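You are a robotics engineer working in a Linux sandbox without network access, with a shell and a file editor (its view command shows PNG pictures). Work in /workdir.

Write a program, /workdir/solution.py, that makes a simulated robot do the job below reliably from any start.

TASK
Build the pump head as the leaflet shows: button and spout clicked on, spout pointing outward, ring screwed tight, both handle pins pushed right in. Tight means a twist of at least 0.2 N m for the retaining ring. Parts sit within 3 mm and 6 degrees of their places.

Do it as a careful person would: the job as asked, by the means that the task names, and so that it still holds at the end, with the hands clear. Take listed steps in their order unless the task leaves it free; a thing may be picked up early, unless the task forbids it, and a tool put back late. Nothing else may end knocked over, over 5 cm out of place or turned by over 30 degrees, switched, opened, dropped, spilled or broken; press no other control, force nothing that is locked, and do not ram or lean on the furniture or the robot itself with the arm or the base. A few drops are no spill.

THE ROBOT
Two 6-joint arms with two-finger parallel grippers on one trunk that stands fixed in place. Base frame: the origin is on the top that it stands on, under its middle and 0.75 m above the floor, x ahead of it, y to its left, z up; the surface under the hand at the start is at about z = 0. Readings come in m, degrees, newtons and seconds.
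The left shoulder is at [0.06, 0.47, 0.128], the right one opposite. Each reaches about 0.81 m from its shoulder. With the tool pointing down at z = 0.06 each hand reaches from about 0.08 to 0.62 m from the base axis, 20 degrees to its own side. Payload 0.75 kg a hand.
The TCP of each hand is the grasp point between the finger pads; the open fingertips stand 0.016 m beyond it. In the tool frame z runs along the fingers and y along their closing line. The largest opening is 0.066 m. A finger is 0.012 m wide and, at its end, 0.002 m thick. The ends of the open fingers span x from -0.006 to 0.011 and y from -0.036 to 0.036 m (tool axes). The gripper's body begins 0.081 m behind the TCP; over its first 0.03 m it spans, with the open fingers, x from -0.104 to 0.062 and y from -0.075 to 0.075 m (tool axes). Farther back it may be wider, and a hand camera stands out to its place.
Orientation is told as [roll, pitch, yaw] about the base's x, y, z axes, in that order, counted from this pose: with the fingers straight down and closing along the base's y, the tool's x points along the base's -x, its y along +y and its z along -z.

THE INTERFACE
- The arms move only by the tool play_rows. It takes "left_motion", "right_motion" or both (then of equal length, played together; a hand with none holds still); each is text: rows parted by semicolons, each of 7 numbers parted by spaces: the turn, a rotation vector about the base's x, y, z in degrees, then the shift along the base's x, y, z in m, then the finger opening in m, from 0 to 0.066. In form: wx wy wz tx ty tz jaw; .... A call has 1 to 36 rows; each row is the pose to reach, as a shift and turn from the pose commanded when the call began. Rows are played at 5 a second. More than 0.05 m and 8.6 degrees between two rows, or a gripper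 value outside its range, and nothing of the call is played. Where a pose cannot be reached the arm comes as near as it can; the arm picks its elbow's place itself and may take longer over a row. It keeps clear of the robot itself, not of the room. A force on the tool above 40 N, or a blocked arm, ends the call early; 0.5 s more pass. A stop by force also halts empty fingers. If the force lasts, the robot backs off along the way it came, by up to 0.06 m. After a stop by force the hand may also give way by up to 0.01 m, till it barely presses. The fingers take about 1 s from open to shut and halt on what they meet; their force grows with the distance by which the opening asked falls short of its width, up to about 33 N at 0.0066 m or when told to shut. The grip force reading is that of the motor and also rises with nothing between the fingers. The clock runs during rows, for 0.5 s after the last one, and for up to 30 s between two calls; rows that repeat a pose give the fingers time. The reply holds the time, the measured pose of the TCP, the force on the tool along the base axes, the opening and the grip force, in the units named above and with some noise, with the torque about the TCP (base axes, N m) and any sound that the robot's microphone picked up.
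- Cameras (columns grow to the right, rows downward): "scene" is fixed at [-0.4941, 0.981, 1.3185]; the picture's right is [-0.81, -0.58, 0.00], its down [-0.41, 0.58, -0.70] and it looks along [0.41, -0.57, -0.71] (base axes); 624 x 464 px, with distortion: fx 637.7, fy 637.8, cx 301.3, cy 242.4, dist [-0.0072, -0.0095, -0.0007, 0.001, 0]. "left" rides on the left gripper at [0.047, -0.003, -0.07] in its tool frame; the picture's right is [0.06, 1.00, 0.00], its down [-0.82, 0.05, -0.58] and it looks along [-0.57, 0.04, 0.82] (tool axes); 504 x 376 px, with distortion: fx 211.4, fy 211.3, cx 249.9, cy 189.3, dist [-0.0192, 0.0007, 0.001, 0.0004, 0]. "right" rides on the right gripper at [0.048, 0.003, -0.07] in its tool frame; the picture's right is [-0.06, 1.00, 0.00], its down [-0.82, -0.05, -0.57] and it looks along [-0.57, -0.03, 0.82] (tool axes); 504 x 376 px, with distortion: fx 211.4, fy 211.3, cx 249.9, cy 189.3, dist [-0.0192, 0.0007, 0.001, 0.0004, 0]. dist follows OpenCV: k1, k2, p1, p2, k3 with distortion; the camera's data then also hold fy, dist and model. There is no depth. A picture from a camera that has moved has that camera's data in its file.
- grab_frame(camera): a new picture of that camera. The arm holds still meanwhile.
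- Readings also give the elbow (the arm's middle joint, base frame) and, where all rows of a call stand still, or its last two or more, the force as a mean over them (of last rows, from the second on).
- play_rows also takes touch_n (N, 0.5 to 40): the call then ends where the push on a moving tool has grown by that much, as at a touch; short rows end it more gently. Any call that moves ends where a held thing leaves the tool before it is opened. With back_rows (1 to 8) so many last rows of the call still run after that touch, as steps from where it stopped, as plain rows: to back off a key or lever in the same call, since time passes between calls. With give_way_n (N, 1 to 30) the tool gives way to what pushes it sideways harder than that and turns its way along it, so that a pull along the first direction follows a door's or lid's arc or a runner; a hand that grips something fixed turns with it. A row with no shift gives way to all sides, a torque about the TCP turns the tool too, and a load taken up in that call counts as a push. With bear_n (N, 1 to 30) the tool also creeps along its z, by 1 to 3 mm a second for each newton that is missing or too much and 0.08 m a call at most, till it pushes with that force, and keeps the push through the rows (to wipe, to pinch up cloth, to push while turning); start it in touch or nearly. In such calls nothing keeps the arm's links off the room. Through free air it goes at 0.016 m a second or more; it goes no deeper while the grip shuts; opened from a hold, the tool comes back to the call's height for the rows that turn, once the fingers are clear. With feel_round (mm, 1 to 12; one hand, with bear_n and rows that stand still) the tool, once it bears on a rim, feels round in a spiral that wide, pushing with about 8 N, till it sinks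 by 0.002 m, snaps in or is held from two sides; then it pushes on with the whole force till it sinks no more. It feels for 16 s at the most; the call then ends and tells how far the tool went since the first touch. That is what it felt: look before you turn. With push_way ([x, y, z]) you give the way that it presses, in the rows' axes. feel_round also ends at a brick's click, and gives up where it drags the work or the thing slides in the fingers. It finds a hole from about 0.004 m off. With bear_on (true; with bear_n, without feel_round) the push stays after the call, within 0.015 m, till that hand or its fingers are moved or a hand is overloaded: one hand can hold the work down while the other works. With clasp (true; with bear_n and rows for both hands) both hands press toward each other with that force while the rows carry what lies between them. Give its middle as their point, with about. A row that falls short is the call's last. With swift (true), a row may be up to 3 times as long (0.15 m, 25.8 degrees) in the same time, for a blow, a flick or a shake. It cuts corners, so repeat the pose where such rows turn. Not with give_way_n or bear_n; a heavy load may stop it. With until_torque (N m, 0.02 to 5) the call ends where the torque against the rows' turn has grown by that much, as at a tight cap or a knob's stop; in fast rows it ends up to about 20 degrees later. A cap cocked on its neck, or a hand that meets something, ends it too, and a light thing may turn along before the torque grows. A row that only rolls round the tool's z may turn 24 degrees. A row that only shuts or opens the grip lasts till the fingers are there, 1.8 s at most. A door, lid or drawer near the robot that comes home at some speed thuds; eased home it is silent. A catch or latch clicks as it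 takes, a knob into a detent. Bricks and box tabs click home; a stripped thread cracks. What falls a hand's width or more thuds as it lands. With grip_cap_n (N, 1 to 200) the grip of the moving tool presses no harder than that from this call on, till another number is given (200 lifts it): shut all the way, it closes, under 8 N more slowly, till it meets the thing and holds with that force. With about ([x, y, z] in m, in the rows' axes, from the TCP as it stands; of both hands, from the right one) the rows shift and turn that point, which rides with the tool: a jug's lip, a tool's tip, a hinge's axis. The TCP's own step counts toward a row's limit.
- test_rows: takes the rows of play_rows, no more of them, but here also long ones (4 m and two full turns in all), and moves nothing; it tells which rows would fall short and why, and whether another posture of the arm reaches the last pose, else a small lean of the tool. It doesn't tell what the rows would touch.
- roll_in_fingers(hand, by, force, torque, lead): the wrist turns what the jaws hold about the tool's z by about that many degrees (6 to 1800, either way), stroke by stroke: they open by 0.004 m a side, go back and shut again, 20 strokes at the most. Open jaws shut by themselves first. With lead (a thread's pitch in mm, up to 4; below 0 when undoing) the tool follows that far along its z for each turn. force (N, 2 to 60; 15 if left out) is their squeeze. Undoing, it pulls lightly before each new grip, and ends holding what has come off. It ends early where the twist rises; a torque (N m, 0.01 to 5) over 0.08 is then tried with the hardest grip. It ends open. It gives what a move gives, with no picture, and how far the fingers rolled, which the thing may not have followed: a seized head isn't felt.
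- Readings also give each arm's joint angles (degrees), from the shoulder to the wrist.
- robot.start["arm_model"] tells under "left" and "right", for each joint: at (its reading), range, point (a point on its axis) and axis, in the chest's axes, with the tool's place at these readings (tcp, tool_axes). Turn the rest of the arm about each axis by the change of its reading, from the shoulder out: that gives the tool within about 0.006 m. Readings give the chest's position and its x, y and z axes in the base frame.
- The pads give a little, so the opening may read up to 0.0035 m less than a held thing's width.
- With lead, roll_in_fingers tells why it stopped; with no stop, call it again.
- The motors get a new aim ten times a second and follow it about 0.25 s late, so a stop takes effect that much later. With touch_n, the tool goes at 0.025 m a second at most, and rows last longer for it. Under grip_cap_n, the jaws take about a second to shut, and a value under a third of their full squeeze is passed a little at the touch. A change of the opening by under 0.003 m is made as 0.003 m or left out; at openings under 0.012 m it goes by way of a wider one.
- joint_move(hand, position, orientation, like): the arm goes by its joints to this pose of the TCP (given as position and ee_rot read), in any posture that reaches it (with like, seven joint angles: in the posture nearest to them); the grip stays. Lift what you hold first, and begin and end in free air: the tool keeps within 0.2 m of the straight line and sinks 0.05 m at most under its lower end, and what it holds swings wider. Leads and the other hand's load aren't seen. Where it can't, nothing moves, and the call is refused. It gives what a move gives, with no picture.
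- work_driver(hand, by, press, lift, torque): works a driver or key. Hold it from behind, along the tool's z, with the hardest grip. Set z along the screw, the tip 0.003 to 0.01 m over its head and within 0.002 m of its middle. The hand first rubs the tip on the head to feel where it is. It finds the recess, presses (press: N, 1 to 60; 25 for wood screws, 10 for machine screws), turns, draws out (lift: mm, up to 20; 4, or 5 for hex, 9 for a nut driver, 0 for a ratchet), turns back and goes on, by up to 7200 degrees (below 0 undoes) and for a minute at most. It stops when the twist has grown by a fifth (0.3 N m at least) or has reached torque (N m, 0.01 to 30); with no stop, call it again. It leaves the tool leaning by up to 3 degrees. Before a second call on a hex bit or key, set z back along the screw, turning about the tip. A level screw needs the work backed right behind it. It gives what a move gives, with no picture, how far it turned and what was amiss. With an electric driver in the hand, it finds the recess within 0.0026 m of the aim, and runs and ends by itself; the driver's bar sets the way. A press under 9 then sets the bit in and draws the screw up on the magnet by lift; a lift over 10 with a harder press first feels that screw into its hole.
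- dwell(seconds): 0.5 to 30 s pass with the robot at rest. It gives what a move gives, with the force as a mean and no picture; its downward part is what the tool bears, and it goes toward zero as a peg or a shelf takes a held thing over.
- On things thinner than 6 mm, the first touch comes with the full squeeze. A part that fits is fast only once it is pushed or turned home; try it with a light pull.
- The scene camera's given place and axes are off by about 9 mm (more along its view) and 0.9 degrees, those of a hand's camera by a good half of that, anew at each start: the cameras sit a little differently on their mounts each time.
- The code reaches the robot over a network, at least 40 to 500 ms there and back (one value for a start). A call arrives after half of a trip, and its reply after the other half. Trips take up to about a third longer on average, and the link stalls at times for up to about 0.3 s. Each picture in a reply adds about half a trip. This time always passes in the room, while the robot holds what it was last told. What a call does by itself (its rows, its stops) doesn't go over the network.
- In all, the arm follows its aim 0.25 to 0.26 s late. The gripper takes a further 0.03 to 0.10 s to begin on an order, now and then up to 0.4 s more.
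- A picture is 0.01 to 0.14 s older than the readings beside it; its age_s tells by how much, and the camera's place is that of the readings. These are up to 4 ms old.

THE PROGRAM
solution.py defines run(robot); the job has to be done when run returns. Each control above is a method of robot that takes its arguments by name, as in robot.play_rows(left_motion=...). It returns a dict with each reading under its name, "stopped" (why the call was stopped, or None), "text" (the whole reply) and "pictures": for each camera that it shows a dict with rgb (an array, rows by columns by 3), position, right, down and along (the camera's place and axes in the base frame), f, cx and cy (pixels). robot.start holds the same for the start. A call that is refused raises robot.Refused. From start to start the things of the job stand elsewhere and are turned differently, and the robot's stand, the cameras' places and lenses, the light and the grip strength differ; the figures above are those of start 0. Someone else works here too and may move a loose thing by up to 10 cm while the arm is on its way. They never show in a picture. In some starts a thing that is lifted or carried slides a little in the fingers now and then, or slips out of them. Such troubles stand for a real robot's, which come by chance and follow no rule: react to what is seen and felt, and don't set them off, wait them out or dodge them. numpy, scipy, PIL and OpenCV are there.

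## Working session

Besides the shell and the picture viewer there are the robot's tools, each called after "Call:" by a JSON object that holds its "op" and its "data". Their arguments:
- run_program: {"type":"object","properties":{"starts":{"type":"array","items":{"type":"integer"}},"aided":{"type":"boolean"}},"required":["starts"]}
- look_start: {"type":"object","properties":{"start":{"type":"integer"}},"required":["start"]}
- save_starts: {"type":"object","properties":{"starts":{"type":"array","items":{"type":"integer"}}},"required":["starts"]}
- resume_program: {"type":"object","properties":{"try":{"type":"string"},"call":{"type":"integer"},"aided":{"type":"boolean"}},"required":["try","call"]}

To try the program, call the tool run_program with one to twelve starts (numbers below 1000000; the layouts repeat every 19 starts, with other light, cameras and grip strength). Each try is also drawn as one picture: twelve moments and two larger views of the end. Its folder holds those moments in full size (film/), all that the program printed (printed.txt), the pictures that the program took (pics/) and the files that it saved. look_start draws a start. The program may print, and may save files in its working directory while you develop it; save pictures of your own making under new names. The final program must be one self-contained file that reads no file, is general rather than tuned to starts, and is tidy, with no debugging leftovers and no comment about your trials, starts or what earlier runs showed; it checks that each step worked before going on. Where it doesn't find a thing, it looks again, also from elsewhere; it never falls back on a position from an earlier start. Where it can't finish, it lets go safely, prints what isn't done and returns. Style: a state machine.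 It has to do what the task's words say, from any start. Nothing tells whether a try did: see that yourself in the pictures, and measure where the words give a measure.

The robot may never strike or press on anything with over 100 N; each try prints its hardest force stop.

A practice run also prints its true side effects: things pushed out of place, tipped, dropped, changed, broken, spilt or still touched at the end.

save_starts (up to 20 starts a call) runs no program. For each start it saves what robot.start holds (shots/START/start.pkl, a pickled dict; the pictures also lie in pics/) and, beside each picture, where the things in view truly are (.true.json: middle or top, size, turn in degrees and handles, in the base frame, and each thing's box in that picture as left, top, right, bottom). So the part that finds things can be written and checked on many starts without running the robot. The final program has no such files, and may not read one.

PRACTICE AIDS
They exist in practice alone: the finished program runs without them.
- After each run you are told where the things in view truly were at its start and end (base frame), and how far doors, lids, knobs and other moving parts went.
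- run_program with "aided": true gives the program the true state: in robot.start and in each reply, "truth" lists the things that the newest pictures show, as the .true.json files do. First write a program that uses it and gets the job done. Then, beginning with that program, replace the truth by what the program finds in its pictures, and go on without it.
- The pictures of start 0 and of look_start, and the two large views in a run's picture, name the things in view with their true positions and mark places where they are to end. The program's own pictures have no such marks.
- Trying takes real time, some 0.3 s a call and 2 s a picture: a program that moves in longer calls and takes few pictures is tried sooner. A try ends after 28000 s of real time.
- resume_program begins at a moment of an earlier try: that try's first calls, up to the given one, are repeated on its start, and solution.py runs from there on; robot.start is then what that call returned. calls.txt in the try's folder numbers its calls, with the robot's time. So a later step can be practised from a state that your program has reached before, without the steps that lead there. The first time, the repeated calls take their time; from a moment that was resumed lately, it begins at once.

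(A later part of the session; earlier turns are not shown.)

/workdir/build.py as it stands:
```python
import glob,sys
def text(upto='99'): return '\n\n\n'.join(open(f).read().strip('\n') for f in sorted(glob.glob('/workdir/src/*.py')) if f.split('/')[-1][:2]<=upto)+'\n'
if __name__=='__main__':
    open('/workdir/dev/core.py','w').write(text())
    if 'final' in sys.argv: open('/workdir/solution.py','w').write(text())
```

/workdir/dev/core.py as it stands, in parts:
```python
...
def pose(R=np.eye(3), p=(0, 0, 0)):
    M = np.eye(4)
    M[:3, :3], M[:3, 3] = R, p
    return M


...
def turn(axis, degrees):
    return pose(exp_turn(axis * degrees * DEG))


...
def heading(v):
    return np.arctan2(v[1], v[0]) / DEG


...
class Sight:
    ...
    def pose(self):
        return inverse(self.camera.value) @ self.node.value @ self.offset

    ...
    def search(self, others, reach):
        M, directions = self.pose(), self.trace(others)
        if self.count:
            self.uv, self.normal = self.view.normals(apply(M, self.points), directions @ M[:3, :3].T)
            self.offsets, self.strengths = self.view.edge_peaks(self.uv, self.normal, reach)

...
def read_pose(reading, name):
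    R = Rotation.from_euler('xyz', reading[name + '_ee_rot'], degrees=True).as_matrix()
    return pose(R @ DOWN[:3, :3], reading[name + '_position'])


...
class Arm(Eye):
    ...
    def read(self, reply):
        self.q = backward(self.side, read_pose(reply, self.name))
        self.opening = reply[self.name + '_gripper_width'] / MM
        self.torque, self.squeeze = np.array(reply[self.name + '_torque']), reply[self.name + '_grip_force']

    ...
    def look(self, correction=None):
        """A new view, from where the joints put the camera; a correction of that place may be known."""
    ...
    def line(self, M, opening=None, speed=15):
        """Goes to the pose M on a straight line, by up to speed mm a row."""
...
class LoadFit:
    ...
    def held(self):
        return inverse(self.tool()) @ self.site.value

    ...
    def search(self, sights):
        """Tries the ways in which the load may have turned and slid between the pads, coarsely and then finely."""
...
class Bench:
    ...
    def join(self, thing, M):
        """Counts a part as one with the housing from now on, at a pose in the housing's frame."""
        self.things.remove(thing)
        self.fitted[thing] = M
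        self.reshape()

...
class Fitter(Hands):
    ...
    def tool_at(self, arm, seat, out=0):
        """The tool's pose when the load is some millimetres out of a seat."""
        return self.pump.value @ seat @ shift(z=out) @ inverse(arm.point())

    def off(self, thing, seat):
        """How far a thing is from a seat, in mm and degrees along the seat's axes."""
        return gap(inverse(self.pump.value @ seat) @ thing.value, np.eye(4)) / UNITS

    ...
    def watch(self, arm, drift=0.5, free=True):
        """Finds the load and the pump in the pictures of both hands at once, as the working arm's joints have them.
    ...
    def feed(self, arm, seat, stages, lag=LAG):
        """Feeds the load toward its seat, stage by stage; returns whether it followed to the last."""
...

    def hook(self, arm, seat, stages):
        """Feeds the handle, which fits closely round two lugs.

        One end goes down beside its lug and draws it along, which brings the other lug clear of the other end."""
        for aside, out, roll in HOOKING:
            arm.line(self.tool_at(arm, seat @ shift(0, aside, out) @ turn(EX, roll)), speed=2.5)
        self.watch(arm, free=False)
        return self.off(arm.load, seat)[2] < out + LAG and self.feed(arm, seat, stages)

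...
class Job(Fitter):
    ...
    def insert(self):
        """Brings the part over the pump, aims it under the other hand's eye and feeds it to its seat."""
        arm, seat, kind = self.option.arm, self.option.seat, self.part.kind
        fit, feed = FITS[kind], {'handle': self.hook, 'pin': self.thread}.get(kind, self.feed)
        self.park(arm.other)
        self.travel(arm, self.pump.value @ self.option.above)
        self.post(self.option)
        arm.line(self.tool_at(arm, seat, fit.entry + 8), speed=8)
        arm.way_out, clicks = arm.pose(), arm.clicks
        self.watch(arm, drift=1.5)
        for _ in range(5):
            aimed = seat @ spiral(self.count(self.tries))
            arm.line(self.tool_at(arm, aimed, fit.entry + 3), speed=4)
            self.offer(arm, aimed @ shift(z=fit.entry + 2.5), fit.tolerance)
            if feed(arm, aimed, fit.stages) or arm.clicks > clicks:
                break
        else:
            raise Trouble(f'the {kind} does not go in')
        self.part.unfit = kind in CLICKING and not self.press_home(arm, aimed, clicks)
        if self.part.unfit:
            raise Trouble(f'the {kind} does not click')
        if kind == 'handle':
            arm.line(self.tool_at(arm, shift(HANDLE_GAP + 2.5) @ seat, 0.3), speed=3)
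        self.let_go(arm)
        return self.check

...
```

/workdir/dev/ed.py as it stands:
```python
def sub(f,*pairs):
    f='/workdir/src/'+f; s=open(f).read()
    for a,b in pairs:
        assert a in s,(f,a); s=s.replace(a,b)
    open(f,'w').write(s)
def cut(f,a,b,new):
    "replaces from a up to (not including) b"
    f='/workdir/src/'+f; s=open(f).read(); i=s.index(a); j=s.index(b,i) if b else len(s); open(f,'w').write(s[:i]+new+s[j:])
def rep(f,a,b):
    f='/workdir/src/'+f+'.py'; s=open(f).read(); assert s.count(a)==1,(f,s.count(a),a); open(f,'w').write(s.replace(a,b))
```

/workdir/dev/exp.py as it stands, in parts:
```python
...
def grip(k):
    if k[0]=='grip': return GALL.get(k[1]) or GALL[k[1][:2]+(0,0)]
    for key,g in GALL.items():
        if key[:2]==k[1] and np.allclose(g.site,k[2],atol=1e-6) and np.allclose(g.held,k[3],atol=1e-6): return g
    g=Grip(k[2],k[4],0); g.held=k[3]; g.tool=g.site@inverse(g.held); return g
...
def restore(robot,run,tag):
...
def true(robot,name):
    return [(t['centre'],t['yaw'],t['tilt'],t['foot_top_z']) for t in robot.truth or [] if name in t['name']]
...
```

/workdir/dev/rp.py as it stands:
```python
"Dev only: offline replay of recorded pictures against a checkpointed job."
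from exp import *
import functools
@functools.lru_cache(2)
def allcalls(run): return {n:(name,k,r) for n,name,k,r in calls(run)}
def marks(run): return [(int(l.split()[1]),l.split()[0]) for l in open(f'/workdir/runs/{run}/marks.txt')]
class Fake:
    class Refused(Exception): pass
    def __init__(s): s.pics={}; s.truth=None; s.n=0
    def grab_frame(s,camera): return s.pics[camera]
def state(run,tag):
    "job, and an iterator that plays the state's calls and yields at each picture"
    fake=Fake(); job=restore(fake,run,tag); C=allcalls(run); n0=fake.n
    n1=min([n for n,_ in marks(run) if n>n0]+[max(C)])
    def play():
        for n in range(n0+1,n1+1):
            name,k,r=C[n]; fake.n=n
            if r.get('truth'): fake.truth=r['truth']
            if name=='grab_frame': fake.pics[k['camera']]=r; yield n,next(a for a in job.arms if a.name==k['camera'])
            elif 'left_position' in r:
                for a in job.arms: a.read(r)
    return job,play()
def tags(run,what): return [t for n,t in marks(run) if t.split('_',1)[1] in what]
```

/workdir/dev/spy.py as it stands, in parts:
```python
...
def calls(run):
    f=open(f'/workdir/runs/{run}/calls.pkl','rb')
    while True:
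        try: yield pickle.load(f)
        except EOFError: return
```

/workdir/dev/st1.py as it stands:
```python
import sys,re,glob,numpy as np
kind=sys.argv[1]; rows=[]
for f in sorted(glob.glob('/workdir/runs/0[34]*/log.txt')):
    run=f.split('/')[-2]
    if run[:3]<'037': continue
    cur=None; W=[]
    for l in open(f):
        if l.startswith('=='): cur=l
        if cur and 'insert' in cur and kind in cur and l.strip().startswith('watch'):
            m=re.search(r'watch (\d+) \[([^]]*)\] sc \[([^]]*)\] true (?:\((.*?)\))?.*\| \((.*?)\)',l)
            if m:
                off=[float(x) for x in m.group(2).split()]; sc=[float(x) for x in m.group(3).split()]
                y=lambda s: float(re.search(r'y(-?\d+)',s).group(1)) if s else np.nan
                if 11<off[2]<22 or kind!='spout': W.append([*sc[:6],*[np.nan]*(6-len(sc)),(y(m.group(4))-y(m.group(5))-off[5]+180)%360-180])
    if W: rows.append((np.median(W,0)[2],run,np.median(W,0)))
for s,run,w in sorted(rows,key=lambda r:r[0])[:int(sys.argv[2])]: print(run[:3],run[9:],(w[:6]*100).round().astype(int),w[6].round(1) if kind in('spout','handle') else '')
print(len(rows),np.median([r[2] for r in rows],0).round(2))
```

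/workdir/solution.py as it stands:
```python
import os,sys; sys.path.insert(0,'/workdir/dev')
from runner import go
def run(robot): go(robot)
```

Call:
{"op": "run_program", "data": {"starts": [95,97,99,100,101,103,105,106,107,108], "aided": true}}

```text
start 95: the program ran to its end; ended at 1587 s after 768 calls; force stops 0; side effects: none; picture: runs/049_start95/film.png
truly, at the start (base frame, m): pump housing middle [0.306, 0.055, 0.027], turned 120.0 degrees; air valve middle [0.263, 0.2, 0.025], turned -98.0 degrees; pump spring middle [0.101, -0.021, 0.017], turned 37.0 degrees; pump bellows middle [0.163, -0.34, 0.023], turned 129.0 degrees; carrying handle middle [0.314, -0.136, 0.008], turned 21.0 degrees; handle pin middle [0.316, 0.246, 0.016], turned 93.0 degrees; handle pin middle [0.316, 0.171, 0.016], turned 93.0 degrees; pump button middle [0.065, -0.188, 0.009], turned 158.0 degrees; retaining ring middle [0.267, -0.351, 0.01], turned 32.0 degrees; pouring spout middle [0.282, 0.349, 0.012], turned 70.0 degrees; leaflet middle [0.558, 0.028, 0.133], turned -95.0 degrees
truly, at the end (base frame, m): pump housing middle [0.249, 0.018, 0.027], turned 90.0 degrees; carrying handle middle [0.215, 0.019, 0.036], turned 90.0 degrees; handle pin middle [0.248, 0.067, 0.035], turned -85.0 degrees; pump button middle [0.249, 0.018, 0.067], turned 65.0 degrees; retaining ring middle [0.248, 0.018, 0.056], turned 8.0 degrees; pouring spout middle [0.333, 0.018, 0.037], turned 88.0 degrees; bezel ring middle [0.319, 0.59, 0.006], turned -90.0 degrees; push button middle [0.224, 0.636, 0.008], turned -90.0 degrees; bezel ring middle [0.319, 0.675, 0.006], turned -90.0 degrees
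arrange: the housing is not where it was
The pump head is built.

start 97: the program ran to its end; ended at 1454 s after 695 calls; force stops 0; side effects: none; picture: runs/049_start97/film.png
truly, at the start (base frame, m): pump housing middle [0.272, 0.025, 0.027], turned 107.0 degrees; air valve middle [0.453, -0.009, 0.017], turned 157.0 degrees; pump spring middle [0.405, -0.001, 0.017], turned -123.0 degrees; pump bellows middle [0.451, -0.103, 0.023], turned -85.0 degrees; carrying handle middle [0.326, -0.175, 0.008], turned -87.0 degrees; handle pin middle [0.366, 0.246, 0.016], turned 93.0 degrees; handle pin middle [0.366, 0.171, 0.016], turned 93.0 degrees; pump button middle [0.125, -0.08, 0.009], turned 162.0 degrees; retaining ring middle [0.301, -0.355, 0.01], turned 133.0 degrees; pouring spout middle [0.316, 0.365, 0.007], turned -5.0 degrees; leaflet middle [0.611, 0.04, 0.133], turned -90.0 degrees
truly, at the end (base frame, m): pump housing middle [0.267, -0.006, 0.027], turned 89.0 degrees; carrying handle middle [0.233, -0.005, 0.036], turned 89.0 degrees; handle pin middle [0.267, 0.042, 0.035], turned -87.0 degrees; handle pin middle [0.265, -0.054, 0.035], turned 93.0 degrees; pump button middle [0.266, -0.007, 0.067], turned 17.0 degrees; retaining ring middle [0.266, -0.006, 0.056], turned 132.0 degrees; pouring spout middle [0.351, -0.008, 0.037], turned 89.0 degrees; bezel ring middle [0.369, 0.59, 0.006], turned -90.0 degrees; push button middle [0.274, 0.636, 0.008], turned -90.0 degrees; bezel ring middle [0.369, 0.675, 0.006], turned -90.0 degrees
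fetch: the handle is not where it was
The pump head is built.

start 99: the program ran to its end; ended at 1493 s after 790 calls; force stops 0; side effects: none; picture: runs/049_start99/film.png
truly, at the start (base frame, m): pump housing middle [0.251, 0.019, 0.027], turned -162.0 degrees; air valve middle [0.448, 0.151, 0.017], turned 93.0 degrees; pump spring middle [0.443, 0.255, 0.017], turned -100.0 degrees; pump bellows middle [0.189, -0.279, 0.023], turned 105.0 degrees; carrying handle middle [0.376, -0.186, 0.008], turned 180.0 degrees; handle pin middle [0.366, 0.246, 0.016], turned 93.0 degrees; handle pin middle [0.366, 0.171, 0.016], turned 93.0 degrees; pump button middle [0.148, -0.152, 0.009], turned 45.0 degrees; retaining ring middle [0.289, -0.298, 0.01], turned 61.0 degrees; pouring spout middle [0.224, 0.321, 0.007], turned 3.0 degrees; leaflet middle [0.607, -0.027, 0.133], turned -93.0 degrees
truly, at the end (base frame, m): pump housing middle [0.245, 0.002, 0.027], turned 90.0 degrees; carrying handle middle [0.211, 0.002, 0.036], turned 90.0 degrees; handle pin middle [0.244, 0.05, 0.035], turned -175.0 degrees; handle pin middle [0.244, -0.046, 0.035], turned 94.0 degrees; pump button middle [0.244, 0.002, 0.067], turned -177.0 degrees; retaining ring middle [0.244, 0.002, 0.056], turned 37.0 degrees; pouring spout middle [0.329, 0.0, 0.037], turned 85.0 degrees; bezel ring middle [0.369, 0.59, 0.006], turned -90.0 degrees; push button middle [0.274, 0.636, 0.008], turned -90.0 degrees; bezel ring middle [0.369, 0.675, 0.006], turned -90.0 degrees
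insert: the pin does not go in
The pump head is built.

start 100: the program ran to its end; ended at 1448 s after 819 calls; force stops 0; side effects: none; picture: runs/049_start100/film.png
truly, at the start (base frame, m): pump housing middle [0.292, 0.025, 0.027], turned -88.0 degrees; air valve middle [0.31, 0.197, 0.025], turned 168.0 degrees; pump spring middle [0.461, 0.116, 0.017], turned -16.0 degrees; pump bellows middle [0.088, -0.059, 0.023], turned -172.0 degrees; carrying handle middle [0.437, -0.142, 0.008], turned -163.0 degrees; handle pin middle [0.366, 0.296, 0.016], turned 93.0 degrees; handle pin middle [0.366, 0.221, 0.016], turned 93.0 degrees; pump button middle [0.291, -0.125, 0.009], turned 19.0 degrees; retaining ring middle [0.286, -0.253, 0.01], turned -111.0 degrees; pouring spout middle [0.325, 0.393, 0.012], turned 41.0 degrees; leaflet middle [0.613, 0.156, 0.133], turned -85.0 degrees
truly, at the end (base frame, m): pump housing middle [0.275, -0.001, 0.027], turned 90.0 degrees; carrying handle middle [0.241, 0.0, 0.036], turned 90.0 degrees; handle pin middle [0.274, 0.047, 0.035], turned -176.0 degrees; pump button middle [0.275, -0.001, 0.067], turned -87.0 degrees; retaining ring middle [0.275, -0.001, 0.056], turned -175.0 degrees; pouring spout middle [0.36, 0.0, 0.037], turned 91.0 degrees; bezel ring middle [0.369, 0.64, 0.006], turned -90.0 degrees; push button middle [0.274, 0.686, 0.008], turned -90.0 degrees; bezel ring middle [0.369, 0.725, 0.006], turned -90.0 degrees; leaflet middle [0.613, 0.156, 0.133], turned -85.0 degrees
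fetch: the ring is not where it was
fetch: the fingers closed to 16.2 mm on the spout
The pump head is built.

start 101: the program ran to its end; ended at 1450 s after 712 calls; force stops 0; side effects: none; picture: runs/049_start101/film.png
truly, at the start (base frame, m): pump housing middle [0.376, 0.036, 0.027], turned -5.0 degrees; air valve middle [0.111, 0.112, 0.017], turned -156.0 degrees; pump spring middle [0.3, 0.281, 0.025], turned 97.0 degrees; pump bellows middle [0.164, 0.023, 0.023], turned 50.0 degrees; carrying handle middle [0.376, -0.203, 0.008], turned -15.0 degrees; handle pin middle [0.366, 0.246, 0.016], turned 93.0 degrees; handle pin middle [0.366, 0.171, 0.016], turned 93.0 degrees; pump button middle [0.129, -0.142, 0.009], turned -94.0 degrees; retaining ring middle [0.452, -0.372, 0.01], turned -126.0 degrees; pouring spout middle [0.302, 0.347, 0.012], turned 119.0 degrees; leaflet middle [0.605, 0.008, 0.133], turned -93.0 degrees
truly, at the end (base frame, m): pump housing middle [0.272, -0.003, 0.027], turned 89.0 degrees; carrying handle middle [0.239, -0.002, 0.036], turned 89.0 degrees; handle pin middle [0.273, 0.045, 0.035], turned -89.0 degrees; pump button middle [0.272, -0.003, 0.067], turned -127.0 degrees; retaining ring middle [0.272, -0.003, 0.056], turned 71.0 degrees; pouring spout middle [0.357, -0.005, 0.037], turned 88.0 degrees; bezel ring middle [0.369, 0.59, 0.006], turned -90.0 degrees; push button middle [0.274, 0.636, 0.008], turned -90.0 degrees; bezel ring middle [0.369, 0.675, 0.006], turned -90.0 degrees
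The pump head is built.

start 103: the program ran to its end; ended at 1492 s after 686 calls; force stops 0; side effects: none; picture: runs/049_start103/film.png
truly, at the start (base frame, m): pump housing middle [0.174, -0.013, 0.027], turned -75.0 degrees; air valve middle [0.321, -0.116, 0.017], turned -165.0 degrees; pump spring middle [0.267, 0.091, 0.017], turned -73.0 degrees; pump bellows middle [0.353, 0.015, 0.023], turned -76.0 degrees; carrying handle middle [0.363, -0.315, 0.008], turned 34.0 degrees; handle pin middle [0.266, 0.246, 0.016], turned 93.0 degrees; handle pin middle [0.266, 0.171, 0.016], turned 93.0 degrees; pump button middle [0.25, -0.155, 0.009], turned 173.0 degrees; retaining ring middle [0.209, -0.311, 0.01], turned 26.0 degrees; pouring spout middle [0.182, 0.279, 0.015], turned 151.0 degrees; leaflet middle [0.521, 0.03, 0.133], turned -92.0 degrees
truly, at the end (base frame, m): pump housing middle [0.247, -0.001, 0.027], turned -90.0 degrees; carrying handle middle [0.281, 0.0, 0.036], turned -90.0 degrees; handle pin middle [0.248, 0.047, 0.035], turned -85.0 degrees; handle pin middle [0.248, -0.048, 0.035], turned 96.0 degrees; pump button middle [0.248, -0.001, 0.067], turned -169.0 degrees; retaining ring middle [0.248, -0.001, 0.056], turned 108.0 degrees; pouring spout middle [0.163, -0.001, 0.037], turned -89.0 degrees
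fetch: the fingers closed to 0.0 mm on the spout
The pump head is built.

start 105: the program ran to its end; ended at 1390 s after 634 calls; force stops 0; side effects: none; picture: runs/049_start105/film.png
truly, at the start (base frame, m): pump housing middle [0.188, 0.054, 0.027], turned -115.0 degrees; air valve middle [0.386, 0.086, 0.017], turned -131.0 degrees; pump spring middle [0.315, 0.077, 0.017], turned 114.0 degrees; pump bellows middle [0.354, -0.077, 0.023], turned 27.0 degrees; carrying handle middle [0.446, -0.249, 0.008], turned -111.0 degrees; handle pin middle [0.316, 0.296, 0.016], turned 93.0 degrees; handle pin middle [0.316, 0.221, 0.016], turned 93.0 degrees; pump button middle [0.183, -0.138, 0.009], turned 160.0 degrees; retaining ring middle [0.262, -0.362, 0.01], turned 68.0 degrees; pouring spout middle [0.246, 0.35, 0.028], turned -90.0 degrees; leaflet middle [0.557, 0.164, 0.133], turned -84.0 degrees
truly, at the end (base frame, m): pump housing middle [0.249, 0.001, 0.027], turned -90.0 degrees; carrying handle middle [0.282, 0.001, 0.036], turned -90.0 degrees; handle pin middle [0.249, 0.049, 0.035], turned -5.0 degrees; handle pin middle [0.249, -0.047, 0.035], turned 93.0 degrees; pump button middle [0.25, 0.0, 0.067], turned 77.0 degrees; retaining ring middle [0.249, 0.001, 0.056], turned -174.0 degrees; pouring spout middle [0.164, 0.0, 0.037], turned -90.0 degrees; bezel ring middle [0.319, 0.64, 0.006], turned -90.0 degrees; bezel ring middle [0.319, 0.725, 0.006], turned -90.0 degrees; leaflet middle [0.557, 0.164, 0.133], turned -84.0 degrees
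The pump head is built.

start 106: the program ran to its end; ended at 1457 s after 663 calls; force stops 0; side effects: none; picture: runs/049_start106/film.png
truly, at the start (base frame, m): pump housing middle [0.274, 0.076, 0.027], turned -8.0 degrees; air valve middle [0.414, 0.157, 0.017], turned 23.0 degrees; pump spring middle [0.423, 0.256, 0.017], turned 21.0 degrees; pump bellows middle [0.292, -0.104, 0.023], turned 163.0 degrees; carrying handle middle [0.371, -0.233, 0.008], turned 5.0 degrees; handle pin middle [0.316, 0.296, 0.016], turned 93.0 degrees; handle pin middle [0.316, 0.221, 0.016], turned 93.0 degrees; pump button middle [0.153, -0.019, 0.009], turned -3.0 degrees; retaining ring middle [0.111, -0.215, 0.01], turned -166.0 degrees; pouring spout middle [0.164, 0.327, 0.007], turned -130.0 degrees; leaflet middle [0.563, 0.018, 0.133], turned -90.0 degrees
truly, at the end (base frame, m): pump housing middle [0.266, -0.003, 0.027], turned 90.0 degrees; carrying handle middle [0.233, -0.002, 0.036], turned 90.0 degrees; handle pin middle [0.266, 0.045, 0.035], turned -176.0 degrees; handle pin middle [0.266, -0.05, 0.035], turned 94.0 degrees; pump button middle [0.266, -0.003, 0.067], turned -127.0 degrees; retaining ring middle [0.266, -0.003, 0.056], turned -26.0 degrees; pouring spout middle [0.351, -0.003, 0.037], turned 91.0 degrees
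The pump head is built.

start 107: the program ran to its end; ended at 1364 s after 729 calls; force stops 0; side effects: none; picture: runs/049_start107/film.png
truly, at the start (base frame, m): pump housing middle [0.211, 0.026, 0.027], turned -138.0 degrees; pump spring middle [0.168, 0.236, 0.017], turned 49.0 degrees; pump bellows middle [0.413, 0.118, 0.023], turned 147.0 degrees; carrying handle middle [0.46, -0.224, 0.008], turned 78.0 degrees; handle pin middle [0.366, 0.296, 0.016], turned 93.0 degrees; handle pin middle [0.366, 0.221, 0.016], turned 93.0 degrees; pump button middle [0.231, -0.268, 0.009], turned 103.0 degrees; retaining ring middle [0.339, -0.297, 0.01], turned -79.0 degrees; pouring spout middle [0.34, 0.374, 0.015], turned -72.0 degrees; leaflet middle [0.616, 0.092, 0.133], turned -87.0 degrees
truly, at the end (base frame, m): pump housing middle [0.247, -0.001, 0.027], turned 89.0 degrees; carrying handle middle [0.214, 0.0, 0.036], turned 89.0 degrees; handle pin middle [0.248, 0.047, 0.035], turned -84.0 degrees; handle pin middle [0.246, -0.049, 0.035], turned 95.0 degrees; pump button middle [0.247, -0.002, 0.067], turned -155.0 degrees; retaining ring middle [0.247, -0.001, 0.056], turned 151.0 degrees; pouring spout middle [0.332, -0.003, 0.037], turned 89.0 degrees; bezel ring middle [0.369, 0.64, 0.006], turned -90.0 degrees
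fetch: the spout is not where it was
The pump head is built.

start 108: the program ran to its end; ended at 1275 s after 713 calls; force stops 0; side effects: none; picture: runs/049_start108/film.png
truly, at the start (base frame, m): pump housing middle [0.083, -0.153, 0.027], turned 137.0 degrees; air valve middle [0.159, 0.015, 0.017], turned -40.0 degrees; pump spring middle [0.308, -0.081, 0.017], turned -42.0 degrees; pump bellows middle [0.33, -0.503, 0.023], turned -11.0 degrees; carrying handle middle [0.305, -0.2, 0.008], turned -116.0 degrees; handle pin middle [0.316, 0.096, 0.016], turned 93.0 degrees; handle pin middle [0.316, 0.021, 0.016], turned 93.0 degrees; pump button middle [0.331, -0.378, 0.009], turned 91.0 degrees; retaining ring middle [0.159, -0.344, 0.01], turned -66.0 degrees; pouring spout middle [0.239, 0.228, 0.007], turned -34.0 degrees; bezel ring middle [0.319, 0.44, 0.006], turned -90.0 degrees; bezel ring middle [0.319, 0.525, 0.006], turned -90.0 degrees; push button middle [0.224, 0.486, 0.008], turned -90.0 degrees; leaflet middle [0.573, 0.8, 0.133], turned -90.0 degrees; leaflet middle [0.573, -0.14, 0.133], turned -90.0 degrees
truly, at the end (base frame, m): pump housing middle [0.304, -0.088, 0.027], turned 90.0 degrees; carrying handle middle [0.27, -0.087, 0.036], turned 90.0 degrees; handle pin middle [0.303, -0.135, 0.035], turned 90.0 degrees; handle pin middle [0.304, -0.039, 0.035], turned -86.0 degrees; pump button middle [0.303, -0.088, 0.067], turned 10.0 degrees; retaining ring middle [0.303, -0.088, 0.056], turned 139.0 degrees; pouring spout middle [0.388, -0.089, 0.037], turned 88.0 degrees; bezel ring middle [0.319, 0.44, 0.006], turned -90.0 degrees; bezel ring middle [0.319, 0.525, 0.006], turned -90.0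 degrees; push button middle [0.224, 0.486, 0.008], turned -90.0 degrees; leaflet middle [0.573, -0.14, 0.133], turned -90.0 degrees
arrange: the housing is not where it was
The pump head is built.
```

```bash
cd /workdir; for s in 95 100 101; do grep "measure pin" runs/049_start$s/log.txt | tail -2 | sed 's/sc \[[^]]*\]//; s/  */ /g' | cut -c1-170; done; awk '/arrange \[.spout/,/arrange \[.handle/' runs/049_start99/log.txt | sed 's/  */ /g' | cut -c1-190; python3 dev/st1.py spout 60 | grep -E "^049|^[0-9]+ \[0"
```

```text
 measure pin off [-0.9 0.2 0.7 -0.5 0.1 -0. ] paint 0.98 true (248 67 35 y-85 t93) (249 -29 35 y101 t92) | (249 18 27 y90 t0)
 measure pin off [ 0.1 -0.4 0.2 0.8 -0. -0. ] paint 0.92 true (248 67 35 y-85 t93) (249 -29 35 y101 t92) | (249 18 27 y90 t0)
 measure pin off [ 0.2 0.9 0.2 0.1 0.3 -0. ] paint 0.94 true (274 47 35 y-176 t93) (274 -48 35 y106 t92) | (275 -1 27 y90 t0)
 measure pin off [-0.8 0.2 -0.3 1.5 0.4 -0. ] paint 0.96 true (274 47 35 y-176 t93) (274 -48 35 y106 t92) | (275 -1 27 y90 t0)
 measure pin off [-0.1 1. 0.5 0. -0. -0. ] paint 0.97 true (271 -50 35 y88 t93) (273 45 35 y-89 t92) | (272 -3 27 y89 t0)
 measure pin off [-0.7 0.5 0.3 1. 0.8 0. ] paint 0.96 true (271 -50 35 y88 t93) (273 45 35 y-89 t92) | (272 -3 27 y89 t0)
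== 352 t None arrange ['spout']
== 352 t None fetch ['spout']
 fit spout sc [0.54] paint 0.83 at [234. 320. 4.] yaw 1 true (224 321 7 y3 t90)
 fit spout sc [0.63 0.61] paint 0.79 at [233. 320. 8.] yaw 2 true (224 321 7 y3 t90)
 take left spout w 9.2 z [-0.08 0.02 -1. ] held [-1.6 -0. 0.6 -9.5 1.3 1.5]
== 362 t None fetch ['spout']
 take right spout w 16.6 z [ 0.01 0.74 -0.67] held [-0.5 -0. -0.3 -0.2 -0.1 -1.4]
== 382 t None fetch ['spout']
== 382 t None insert ['spout']
 fit housing sc [0.53] paint 0.79 at [245. 1. 38.] yaw 18 true (240 6 27 y109 t0)
 fit housing sc [0.53] paint 0.83 at [245. 2. 38.] yaw 18 true (240 6 27 y109 t0)
 watch 395 [ 0. 0.7 71.5 -0.3 0.1 -1.7] sc [0.51 0.53 0.51 0.59 0.69 0.86] true (320 34 107 y107 t1) | (240 6 27 y109 t0)
 watch 398 [-0.1 1. 17.4 -0.3 0.2 -0.2] sc [0.49 0.39 0.49 0.49 0.6 0.87] true (319 34 54 y109 t1) | (240 6 27 y109 t0)
 watch 409 [-0.5 -0.3 13.1 -0.2 0. -0.4] sc [0.48 0.37 0.46 0.52 0.58 0.82] true (319 33 50 y109 t1) | (240 6 27 y109 t0)
 watch 412 [0.3 0.3 5.4 0.1 0.2 0. ] sc [0.46 0.36 0.44 0.46 0.57 0.85] true (319 34 42 y110 t1) | (240 6 27 y109 t0)
 press_home True
== 417 t 813.7 check ['spout']
 fit housing sc [0.41 0.51] paint 0.86 at [246. 5. 39.] yaw 19 true (240 6 27 y110 t0)
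 measure spout off [ 0.3 -0.3 -0.5 -0.2 -0.4 -5.4] sc [0.58 0.51] paint 0.73 true (320 33 37 y105 t0) | (240 6 27 y110 t0)
== 419 t None arrange ['handle']
049 107 [50 33 26 56 57 36] -1.1
049 97 [38 38 32 47  0 58] 0.3
049 106 [52 50 34 57 52  0] 1.0
049 105 [50 38 35 59 72 74] 0.8
049 101 [44 32 38 42 48 75] -0.1
049 95 [46 42 42 53 66  0] -2.2
049 103 [45 42 44 52 84 57] 0.8
049 100 [48 34 48 50 83 48] 0.9
049 99 [48 38 48 50 59 84] 0.3
049 108 [45 32 49 57 68 51] -1.5
56 [0.47 0.41 0.37 0.52 0.56 0.52 0.2 ]
```

```bash
cd /workdir/dev; export OMP_NUM_THREADS=1 OPENBLAS_NUM_THREADS=1 PYTHONPATH=.:$PYTHONPATH; cat > st3.py <<'EOF'
"the spout's last calls: tool motion, force, sound and true relative yaw"
from rp import *
np.set_printoptions(precision=1,suppress=True,linewidth=170)
for run in sys.argv[1:]:
    M=marks(run); log=open(f'/workdir/runs/{run}/log.txt').read()
    n1=int(re.search(r"== (\d+) t \S+ check \['spout",log)[1]); job=restore(None,run,f'{n1}_check'); a=job.option.arm; C=allcalls(run); M0=None
    print(run,a.name,'grip spin',heading((job.option.grip.tool)[:3,0]))
    for n in range(n1-9,n1+3):
        name,k,r=C[n]; T={t['name']:t for t in r.get('truth') or []}
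        tr=''
        if 'pouring spout' in T and 'pump housing' in T: tr='spout %s y%d housing y%d'%(np.array(T['pouring spout']['centre'])/MM,T['pouring spout']['yaw'],T['pump housing']['yaw'])
        if a.name+'_position' in r:
            P=read_pose(r,a.name); M0=P if M0 is None else M0
            print(n,name,gap(P,M0)/UNITS,'F',np.array(r[a.name+'_contact_force']),'w %.1f'%(r[a.name+'_gripper_width']/MM),re.findall('heard[^\n]*',r['text']),tr)
        else: print(n,name,k['camera'],tr)
EOF
python3 st3.py 049_start99 049_start95
```

```text
049_start99 right grip spin 180.0
408 grab_frame right spout [319.  33.  50.] y109 housing y109
409 grab_frame left spout [319.  33.  50.] y109 housing y109
410 play_rows [0. 0. 0. 0. 0. 0.] F [ 0.4  1.2 -0.4] w 16.6 [] spout [319.  34.  42.] y110 housing y109
411 grab_frame right spout [319.  34.  42.] y110 housing y109
412 grab_frame left spout [319.  34.  42.] y110 housing y109
413 play_rows [ 0.2  0.7 -4.   0.1 -0.4 -0. ] F [1.5 3.6 3.4] w 16.5 [] spout [320.  33.  38.] y105 housing y110
414 play_rows [ 0.5  0.2 -5.4  0.1 -0.4  0.1] F [ 2.1  4.7 17.5] w 16.5 ['heard: snap'] spout [320.  33.  36.] y104 housing y110
415 play_rows [ 0.5  0.3 -5.3  0.2 -0.4  0.1] F [ 4.  10.6  5. ] w 16.5 [] spout [320.  33.  36.] y104 housing y110
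416 play_rows [ 0.4  0.2 -5.8  0.2 -0.4  0.1] F [5.3 7.7 1.9] w 26.6 [] spout [320.  33.  37.] y105 housing y110
417 play_rows [-4.8 -0.9 24.1  0.1 -0.4  0.1] F [1.9 2.6 0.2] w 26.6 [] spout [320.  33.  37.] y105 housing y110
418 grab_frame right spout [320.  33.  37.] y105 housing y110
419 grab_frame left spout [320.  33.  37.] y105 housing y110
049_start95 right grip spin 180.0
439 grab_frame left spout [342. -43.  48.] y59 housing y61
440 play_rows [0. 0. 0. 0. 0. 0.] F [ 1.3  2.9 -0.2] w 16.5 [] spout [343. -42.  40.] y59 housing y61
441 grab_frame right spout [343. -42.  40.] y59 housing y61
442 grab_frame left spout [343. -42.  40.] y59 housing y61
443 play_rows [ 0.6  0.3 -3.7  0.4 -0.1  0.5] F [-3.2 -3.9  3.2] w 16.5 [] spout [344. -42.  37.] y59 housing y61
444 play_rows [ 1.5 -0.1 -4.3  0.4 -0.3  0.5] F [ 4.1  4.4 16.6] w 16.5 [] spout [345. -42.  36.] y59 housing y62
445 play_rows [ 2.9 -1.7 -6.5  0.2 -0.4  0.6] F [ 7.2  9.  20.7] w 16.5 ['heard: snap'] spout [346. -44.  34.] y59 housing y61
446 play_rows [ 2.5 -2.4 -6.3  0.1 -0.4  0.6] F [-0.1 -0.1 -2.1] w 16.5 [] spout [345. -44.  34.] y59 housing y61
447 play_rows [ 2.6 -2.9 -6.1 -0.  -0.4  0.6] F [ 1.9  2.1 -0.2] w 26.6 [] spout [344. -45.  37.] y59 housing y61
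448 play_rows [ 2.1 -2.7 23.1 -0.  -0.2  0.8] F [ 2.2  2.9 -0.3] w 26.6 [] spout [344. -45.  37.] y59 housing y61
449 grab_frame right spout [344. -45.  37.] y59 housing y61
450 grab_frame left spout [344. -45.  37.] y59 housing y61
```

```bash
cd /workdir/dev; export OMP_NUM_THREADS=1 OPENBLAS_NUM_THREADS=1 PYTHONPATH=.:$PYTHONPATH; cat > st4.py <<'EOF'
"true relative yaw and height of the spout over its last calls; * marks the snap"
from rp import *
for d in sorted(glob.glob('/workdir/runs/0[345]*_start*')):
    run=d.split('/')[-1]
    if run[:3]<sys.argv[1] or not os.path.exists(d+'/log.txt'): continue
    m=re.search(r"== (\d+) t \S+ check \['spout",open(d+'/log.txt').read())
    if not m: continue
    n1=int(m[1]); out=[]
    for n,name,k,r in calls(run):
        if n>n1: break
        T={t['name']:t for t in r.get('truth') or []}
        if n>=n1-9 and name=='play_rows' and 'pouring spout' in T and 'pump housing' in T:
            out.append('%d@%d%s'%((T['pouring spout']['yaw']-T['pump housing']['yaw']+180)%360-180,T['pouring spout']['centre'][2]/MM+.5,'*' if 'snap' in r['text'] else ''))
    print(run[:3],run[9:],' '.join(out[:-1]))
EOF
python3 st4.py 037
```

```text
037 19 0@42 0@38 0@37 0@36* 0@36 0@37
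037 20 0@41 0@38 0@38 0@36* 0@36 0@37
037 21 -1@44 -1@38 -1@37* -1@37 -1@37
037 22 0@42 1@38 1@37 1@36* 1@36 1@37
037 23 1@40 0@37 0@36* 0@36 0@37
037 25 0@42 0@38 0@38 0@36* 0@37 0@37
037 26 0@42 0@38 0@37 0@36* 0@36 0@37
037 27 0@42 0@38 -1@37 -1@37* -1@37 -1@37
037 29 1@43 1@38 1@37 0@36* 0@36 0@37
037 36 -2@42 -1@38 -1@37* -1@37 -1@37
038 46 -1@38 0@38 0@37* 0@37 0@37
038 47 5@43 5@38 5@38 5@37* 5@37 4@37
038 49 2@42 1@38 1@36* 1@36 1@37
039 56 0@42 0@38 0@38 0@36* 0@36 0@37
039 57 -2@41 -1@37 -1@37 -1@36* -2@36 -1@37
039 58 0@41 1@37 1@36* 1@36 1@37
040 61 2@43 2@39 2@37* 2@37 2@37
040 62 -2@41 -2@39 -2@37* -2@37 -2@37
040 63 1@43 1@38 1@37 1@36* 1@36 1@37
040 64 2@40 2@38 2@38 2@36* 2@36 2@37
040 65 2@44 1@39 1@37* 1@37 1@37
040 66 0@41 0@38 1@37* 1@37 1@37
040 67 1@41 0@38 0@37* 0@37 0@37
040 68 0@41 1@38 1@37* 1@37 1@37
040 69 1@40 1@38 1@36* 1@36 1@37
042 77 -1@41 -1@38 -1@36* -1@37 -1@37
043 80 0@40 0@38 0@36* 0@37 0@37
043 81 -1@40 -1@38 -1@37* -1@37 -1@37
043 82 1@44 0@39 0@37* 0@37 0@37
043 83 -1@40 -2@37 -2@36 -1@35* -2@36 -2@37
043 84 1@41 1@38 1@37 1@36* 1@36 1@37
043 85 1@42 1@38 1@37* 1@37 1@37
043 86 0@42 0@39 0@37* 0@37 0@37
043 87 0@42 -1@38 -1@37* -1@37 -1@37
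043 88 -2@41 -2@37 -2@36* -2@36 -2@37
043 93 0@39 0@38 0@37 0@36* 0@37 0@37
044 102 -1@41 0@37 0@36* 0@36 0@37
044 104 1@38 0@38 0@36* 1@38 0@37
044 112 0@40 0@38 0@37 0@36* 0@36 0@37
044 89 1@40 0@37 0@36* 0@36 0@37
044 90 -2@40 -2@38 -2@37 -2@36* -2@37 -2@37
044 91 -5@43 -6@38 -6@37* -7@37 -7@37
044 92 -1@42 -1@38 -1@37 -1@36* -1@37 -1@37
044 94 0@43 1@38 1@37* 1@37 1@37
044 96 0@41 -1@38 -2@37 -1@36* -1@36 -1@37
044 98 1@42 1@38 2@37* 2@37 1@37
045 91 
049 100 1@43 1@38 1@37* 1@37 1@37
049 101 0@43 0@37 0@37 0@36* -1@37 -1@37
049 103 1@41 1@37 1@37 1@36* 1@36 1@37
049 105 1@44 0@38 0@37* 0@37 0@37
049 106 1@42 1@38 1@38 1@37* 1@37 1@37
049 107 -1@42 -1@38 -1@37* -1@37 0@37
049 108 -2@42 -1@38 -1@37 -2@36* -2@36 -2@37
049 95 -2@40 -2@37 -3@36 -2@34* -2@34 -2@37
049 97 1@41 0@38 0@37 0@37* 0@37 0@37
049 99 1@42 -5@38 -6@36* -6@36 -5@37
```

```bash
cd /workdir/dev; export OMP_NUM_THREADS=1 OPENBLAS_NUM_THREADS=1 PYTHONPATH=.:$PYTHONPATH; cat > w5.py <<'EOF'
"the spout's last watch, done as a free one, also from a start that is 5 degrees off either way"
from rp import *
import copy
from multiprocessing import Pool
np.set_printoptions(precision=1,suppress=True,linewidth=170)
def one(run):
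    ts=[t for t in tags(run,['insert']) if restore(None,run,t).part.kind=='spout']
    if not ts: return run
    job,it=state(run,ts[-1]); arm=job.option.arm; last=None; count=0; job.lookout=None; out=run
    for n,a in it:
        if a is arm.other and last==(n-1,arm):
            if count==0: job.fit(job.pump,[a.look()],25,turns=range(-6,7,2))
            z=gap(arm.pose(),job.tool_at(arm,job.option.seat))[2]/MM
            if count>1 and z<9:
                keep=arm.held,arm.taken,job.pump.value,job.lookout
                T,H=true(job.robot,'spout'),true(job.robot,'housing'); out+=' z%.0f true %d'%(z,(T[0][1]-H[0][1]+180)%360-180)
                for d in (0,5,-5):
                    arm.held,arm.taken,job.pump.value,job.lookout=keep; arm.held=arm.held@turn(EZ,d); arm.taken=arm.taken@turn(EZ,d)
                    job.watch(arm); o=job.off(arm.load,job.option.seat); out+=' | %s'%(o if d==0 else o[5].round(1))
                break
            job.watch(arm,[6,1.5,0.5][min(count,2)]); count+=1
        last=n,a
    return out
if __name__=='__main__':
    with Pool(2) as p:
        for o in p.imap(one,sys.argv[1:]): print(o,flush=True)
EOF
timeout 560 python3 w5.py $(cd ../runs; ls -d 049* 043* 044* | grep -v start91) 2>&1 | sed 's/_start/ /; s/  */ /g'
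```

```text
043 80 z5 true 0 | [0.1 0.8 6.2 0.2 0.3 0.5] | 0.2 | 0.4
043 81 z3 true -1 | [ 0.2 0.1 4.7 0.3 0.2 -0.3] | 0.8 | -2.9
043 82 z7 true 1 | [-0.8 -0.7 6.6 0.1 0.7 0.3] | 0.4 | 0.3
043 83 z5 true -1 | [-0.1 -0.1 4.9 -0.1 -0.1 0.2] | 0.6 | 0.2
043 84 z5 true 1 | [ 0. -0.6 6.3 -0.4 -0.9 -0.1] | -0.0 | -0.1
043 85 z6 true 1 | [-1. 0.4 5.7 -0. -0. 0.1] | 1.6 | 0.8
043 86 z6 true 0 | [-0.6 -0.5 5.4 -0.2 -0. 0. ] | 0.2 | 0.0
043 87 z6 true 0 | [ 0.3 -0.1 6.4 -0.1 -0. 0.8] | -0.3 | 0.6
043 88 z5 true -2 | [ 0.2 -0.8 4.8 -0.4 -0. -0.2] | -0.2 | -0.4
043 93 z4 true 0 | [ 0.4 -1. 4. -0.4 -1.6 0.1] | 0.1 | 0.1
044 102 z6 true -1 | [-0.2 -0.2 6.2 0. -0. -0.2] | -0.3 | -0.3
044 104 z3 true 1 | [-0.2 1. 2.6 0.4 0.2 0.7] | 0.9 | 0.7
044 112 z6 true 0 | [ 0.6 -0.7 5.6 0.1 -0. -0.2] | -0.2 | -0.1
044 89 z6 true 1 | [ 0.7 -0.3 5.6 -0. -0.2 -0.1] | 0.0 | -0.0
044 90 z5 true -2 | [ 0.7 0.6 4.5 0.2 -0.2 0.5] | -1.0 | -0.9
044 92 z7 true -1 | [ 0.1 0.3 6.9 0.1 -0.1 -0.2] | -0.3 | -5.8
044 94 z6 true 0 | [-0.1 0.7 6.6 0.2 -0. 0.1] | 0.2 | 0.1
044 96 z6 true 0 | [-0.7 0.3 6.5 0.1 2. 1.1] | 1.6 | 1.3
044 98 z6 true 1 | [ 0. 0. 5.7 -0. -0.1 0.2] | 0.3 | 0.2
049 100 z6 true 1 | [-0.4 -0.1 6.4 -0. 0.1 0. ] | 0.1 | -0.2
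049 101 z7 true 0 | [-0.1 0.9 6.8 0.2 0.1 -0.7] | -1.2 | -1.3
049 103 z6 true 1 | [-0.3 0.7 6.6 0.1 -0.4 2.8] | 2.9 | 2.8
049 105 z8 true 1 | [-0.3 -0.9 7.7 -0.1 0.4 -0.4] | -0.4 | -0.4
049 106 z7 true 1 | [-0.5 0.5 6.7 0. 0.9 2.3] | 0.2 | 2.2
049 107 z6 true -1 | [ 0.6 1.4 6.2 -0. -0.2 0.6] | 0.1 | -1.8
049 108 z6 true -2 | [ 0.4 0.1 5.9 -0.1 -0.3 -0.4] | -0.2 | -0.4
049 95 z6 true -2 | [ 0.1 0.3 6. -0.1 -0.1 -0.4] | 0.0 | -0.4
049 97 z6 true 1 | [-0.1 0.1 6.3 -0.1 -0.5 0.7] | 0.7 | 0.7
049 99 z5 true 1 | [ 1.3 0.3 4.9 0.1 -0.8 -0. ] | 0.1 | -0.1
```

```bash
cd /workdir/dev; export OMP_NUM_THREADS=1 OPENBLAS_NUM_THREADS=1 PYTHONPATH=.:$PYTHONPATH; python3 - <<'EOF'
from ed import *
rep('88_fitting','''    def hook(self, arm, seat, stages):''','''    def plug(self, arm, seat, stages):
        """Feeds the spout till it rests on its catch, and looks whether it still points outward: the click locks it."""
        if not self.feed(arm, seat, stages):
            return False
        arm.line(self.tool_at(arm, seat), speed=2)
        self.watch(arm)
        return (abs(self.off(arm.load, seat)) < [3, 3, 5, 6, 6, 3.2]).all()

    def hook(self, arm, seat, stages):''')
rep('90_job',"{'handle': self.hook, 'pin': self.thread}","{'spout': self.plug, 'handle': self.hook, 'pin': self.thread}")
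EOF
cd ..; python3 build.py; cd dev; python3 lint.py; for s in 95 97 100 103 107 108; do echo == $s; grep -B3 -A6 -E "^(fetch|arrange): " ../runs/049_start$s/log.txt | sed 's/  */ /g' | grep -v "^==" | cut -c1-165; done
```

```text
self attrs never set: set()
set but never read: set()
long lines: [] 2526
== 95
 fit housing sc [0.48] paint 0.82 at [260. 34. 39.] yaw 119 true (267 19 27 y-149 t0)
 fit housing sc [0.42 0.48] paint 0.81 at [260. 34. 39.] yaw 120 true (267 19 27 y-149 t0)
 take left housing w 59.8 z [-0.02 0.01 -1. ] held [-0.5 0. 0.8 -0. -0.2 0.2]
arrange: the housing is not where it was
 locate housing lost False sc 0.51 at [258. 41. 38.] z [-0. 0.01 1. ] true (264 25 27 y-150 t0)
 fit housing sc [0.49] paint 0.79 at [257. 40. 39.] yaw 119 true (264 25 27 y-150 t0)
 fit housing sc [0.46 0.48] paint 0.84 at [257. 40. 39.] yaw 119 true (264 25 27 y-150 t0)
== 97
 fit !! the handle is not where it was handle sc [0.04] paint 0.09 at [ 332. -170. 8.] yaw -175 true (366 -221 8 y-87 t0)
 take !! the handle is not where it was right handle w 21.3 z [ 0. -0. -1.] held 
fetch: the handle is not where it was
 locate handle lost False sc 0.53 at [ 374. -215. 8.] z [0. 0. 1.] true (366 -221 8 y-87 t0)
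 fit handle sc [0.61] paint 0.91 at [ 374. -215. 8.] yaw -176 true (366 -221 8 y-87 t0)
== 100
 fit !! the ring is not where it was ring sc [0.04] paint 0.06 at [ 286. -250. 9.] yaw 2 true (297 -175 10 y-111 t0)
 take !! the ring is not where it was right ring w 66.0 z [-0.13 0.12 -0.98] held 
fetch: the ring is not where it was
 locate ring lost False sc 0.68 at [ 295. -173. 10.] z [-0. 0. 1.] true (297 -175 10 y-111 t0)
 fit ring sc [0.74] paint 0.94 at [ 296. -173. 8.] yaw 12 true (297 -175 10 y-111 t0)
--
 fit spout sc [0.42] paint 0.80 at [317. 396. 12.] yaw -77 true (325 393 12 y41 t80)
 fit spout sc [0.43 0.44] paint 0.80 at [317. 395. 11.] yaw -77 true (325 393 12 y41 t80)
 take !! the fingers closed to 16.2 mm on the spout left spout w 16.2 z [-0.3 0.07 -0.95] held 
fetch: the fingers closed to 16.2 mm on the spout
 fit spout sc [0.44] paint 0.79 at [317. 396. 12.] yaw -78 true (325 393 12 y41 t80)
 fit spout sc [0.49 0.43] paint 0.77 at [317. 395. 12.] yaw -78 true (325 393 12 y41 t80)
 take left spout w 8.5 z [-0.28 -0.14 -0.95] held [ 0.7 -0. -0.6 0.2 0.2 -0. ]
== 103
 fit spout sc [0.47] paint 0.81 at [188. 278. 22.] yaw 151 true (182 279 15 y151 t90)
 fit spout sc [0.39 0.44] paint 0.83 at [187. 278. 20.] yaw 151 true (182 279 15 y151 t90)
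 take !! the fingers closed to 0.0 mm on the spout left spout w 0.0 z [-0.09 0.04 -0.99] held 
fetch: the fingers closed to 0.0 mm on the spout
 fit spout sc [0.52] paint 0.89 at [184. 277. 12.] yaw 152 true (182 277 15 y151 t90)
 fit spout sc [0.47 0.5 ] paint 0.91 at [184. 276. 13.] yaw 152 true (182 277 15 y151 t90)
 take left spout w 8.4 z [-0.14 0.01 -0.99] held [ 0.7 -0. -1.5 0.4 0.1 -0. ]
== 107
 fit spout sc [0.48 0.51] paint 0.76 at [340. 376. 16.] yaw -71 true (340 374 15 y-72 t90)
 take left spout w 8.4 z [-0.03 0.05 -1. ] held [ 1.4 -0. 0.2 0.4 0.1 0.5]
fetch: the spout is not where it was
 fit housing sc [0.46] paint 0.68 at [266. -23. 36.] yaw 179 true (266 -21 27 y-91 t0)
 locate spout lost False sc 0.52 at [373. 415. 11.] z [-0.75 -0.67 0.02] true (375 412 11 y131 t90)
== 108
 fit housing sc [0.43] paint 0.89 at [ 91. -154. 28.] yaw 47 true (83 -153 27 y137 t0)
 fit housing sc [0.43 0.42] paint 0.94 at [ 91. -154. 28.] yaw 47 true (83 -153 27 y137 t0)
 take right housing w 54.4 z [-0.33 0.01 -0.94] held [-0.6 0. 2.9 0.1 -0.7 0.4]
arrange: the housing is not where it was
 locate housing lost False sc 0.38 at [ 157. -122. 27.] z [0. 0. 1.] true (149 -121 27 y71 t0)
 fit housing sc [0.37] paint 0.83 at [ 157. -122. 27.] yaw -18 true (149 -121 27 y71 t0)
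 fit housing sc [0.43 0.37] paint 0.90 at [ 157. -121. 27.] yaw -18 true (149 -121 27 y71 t0)
```

```bash
cd /workdir; cp -r src /tmp/src_050; cat solution.py
```

```text
import os,sys; sys.path.insert(0,'/workdir/dev')
from runner import go
def run(robot): go(robot)
```

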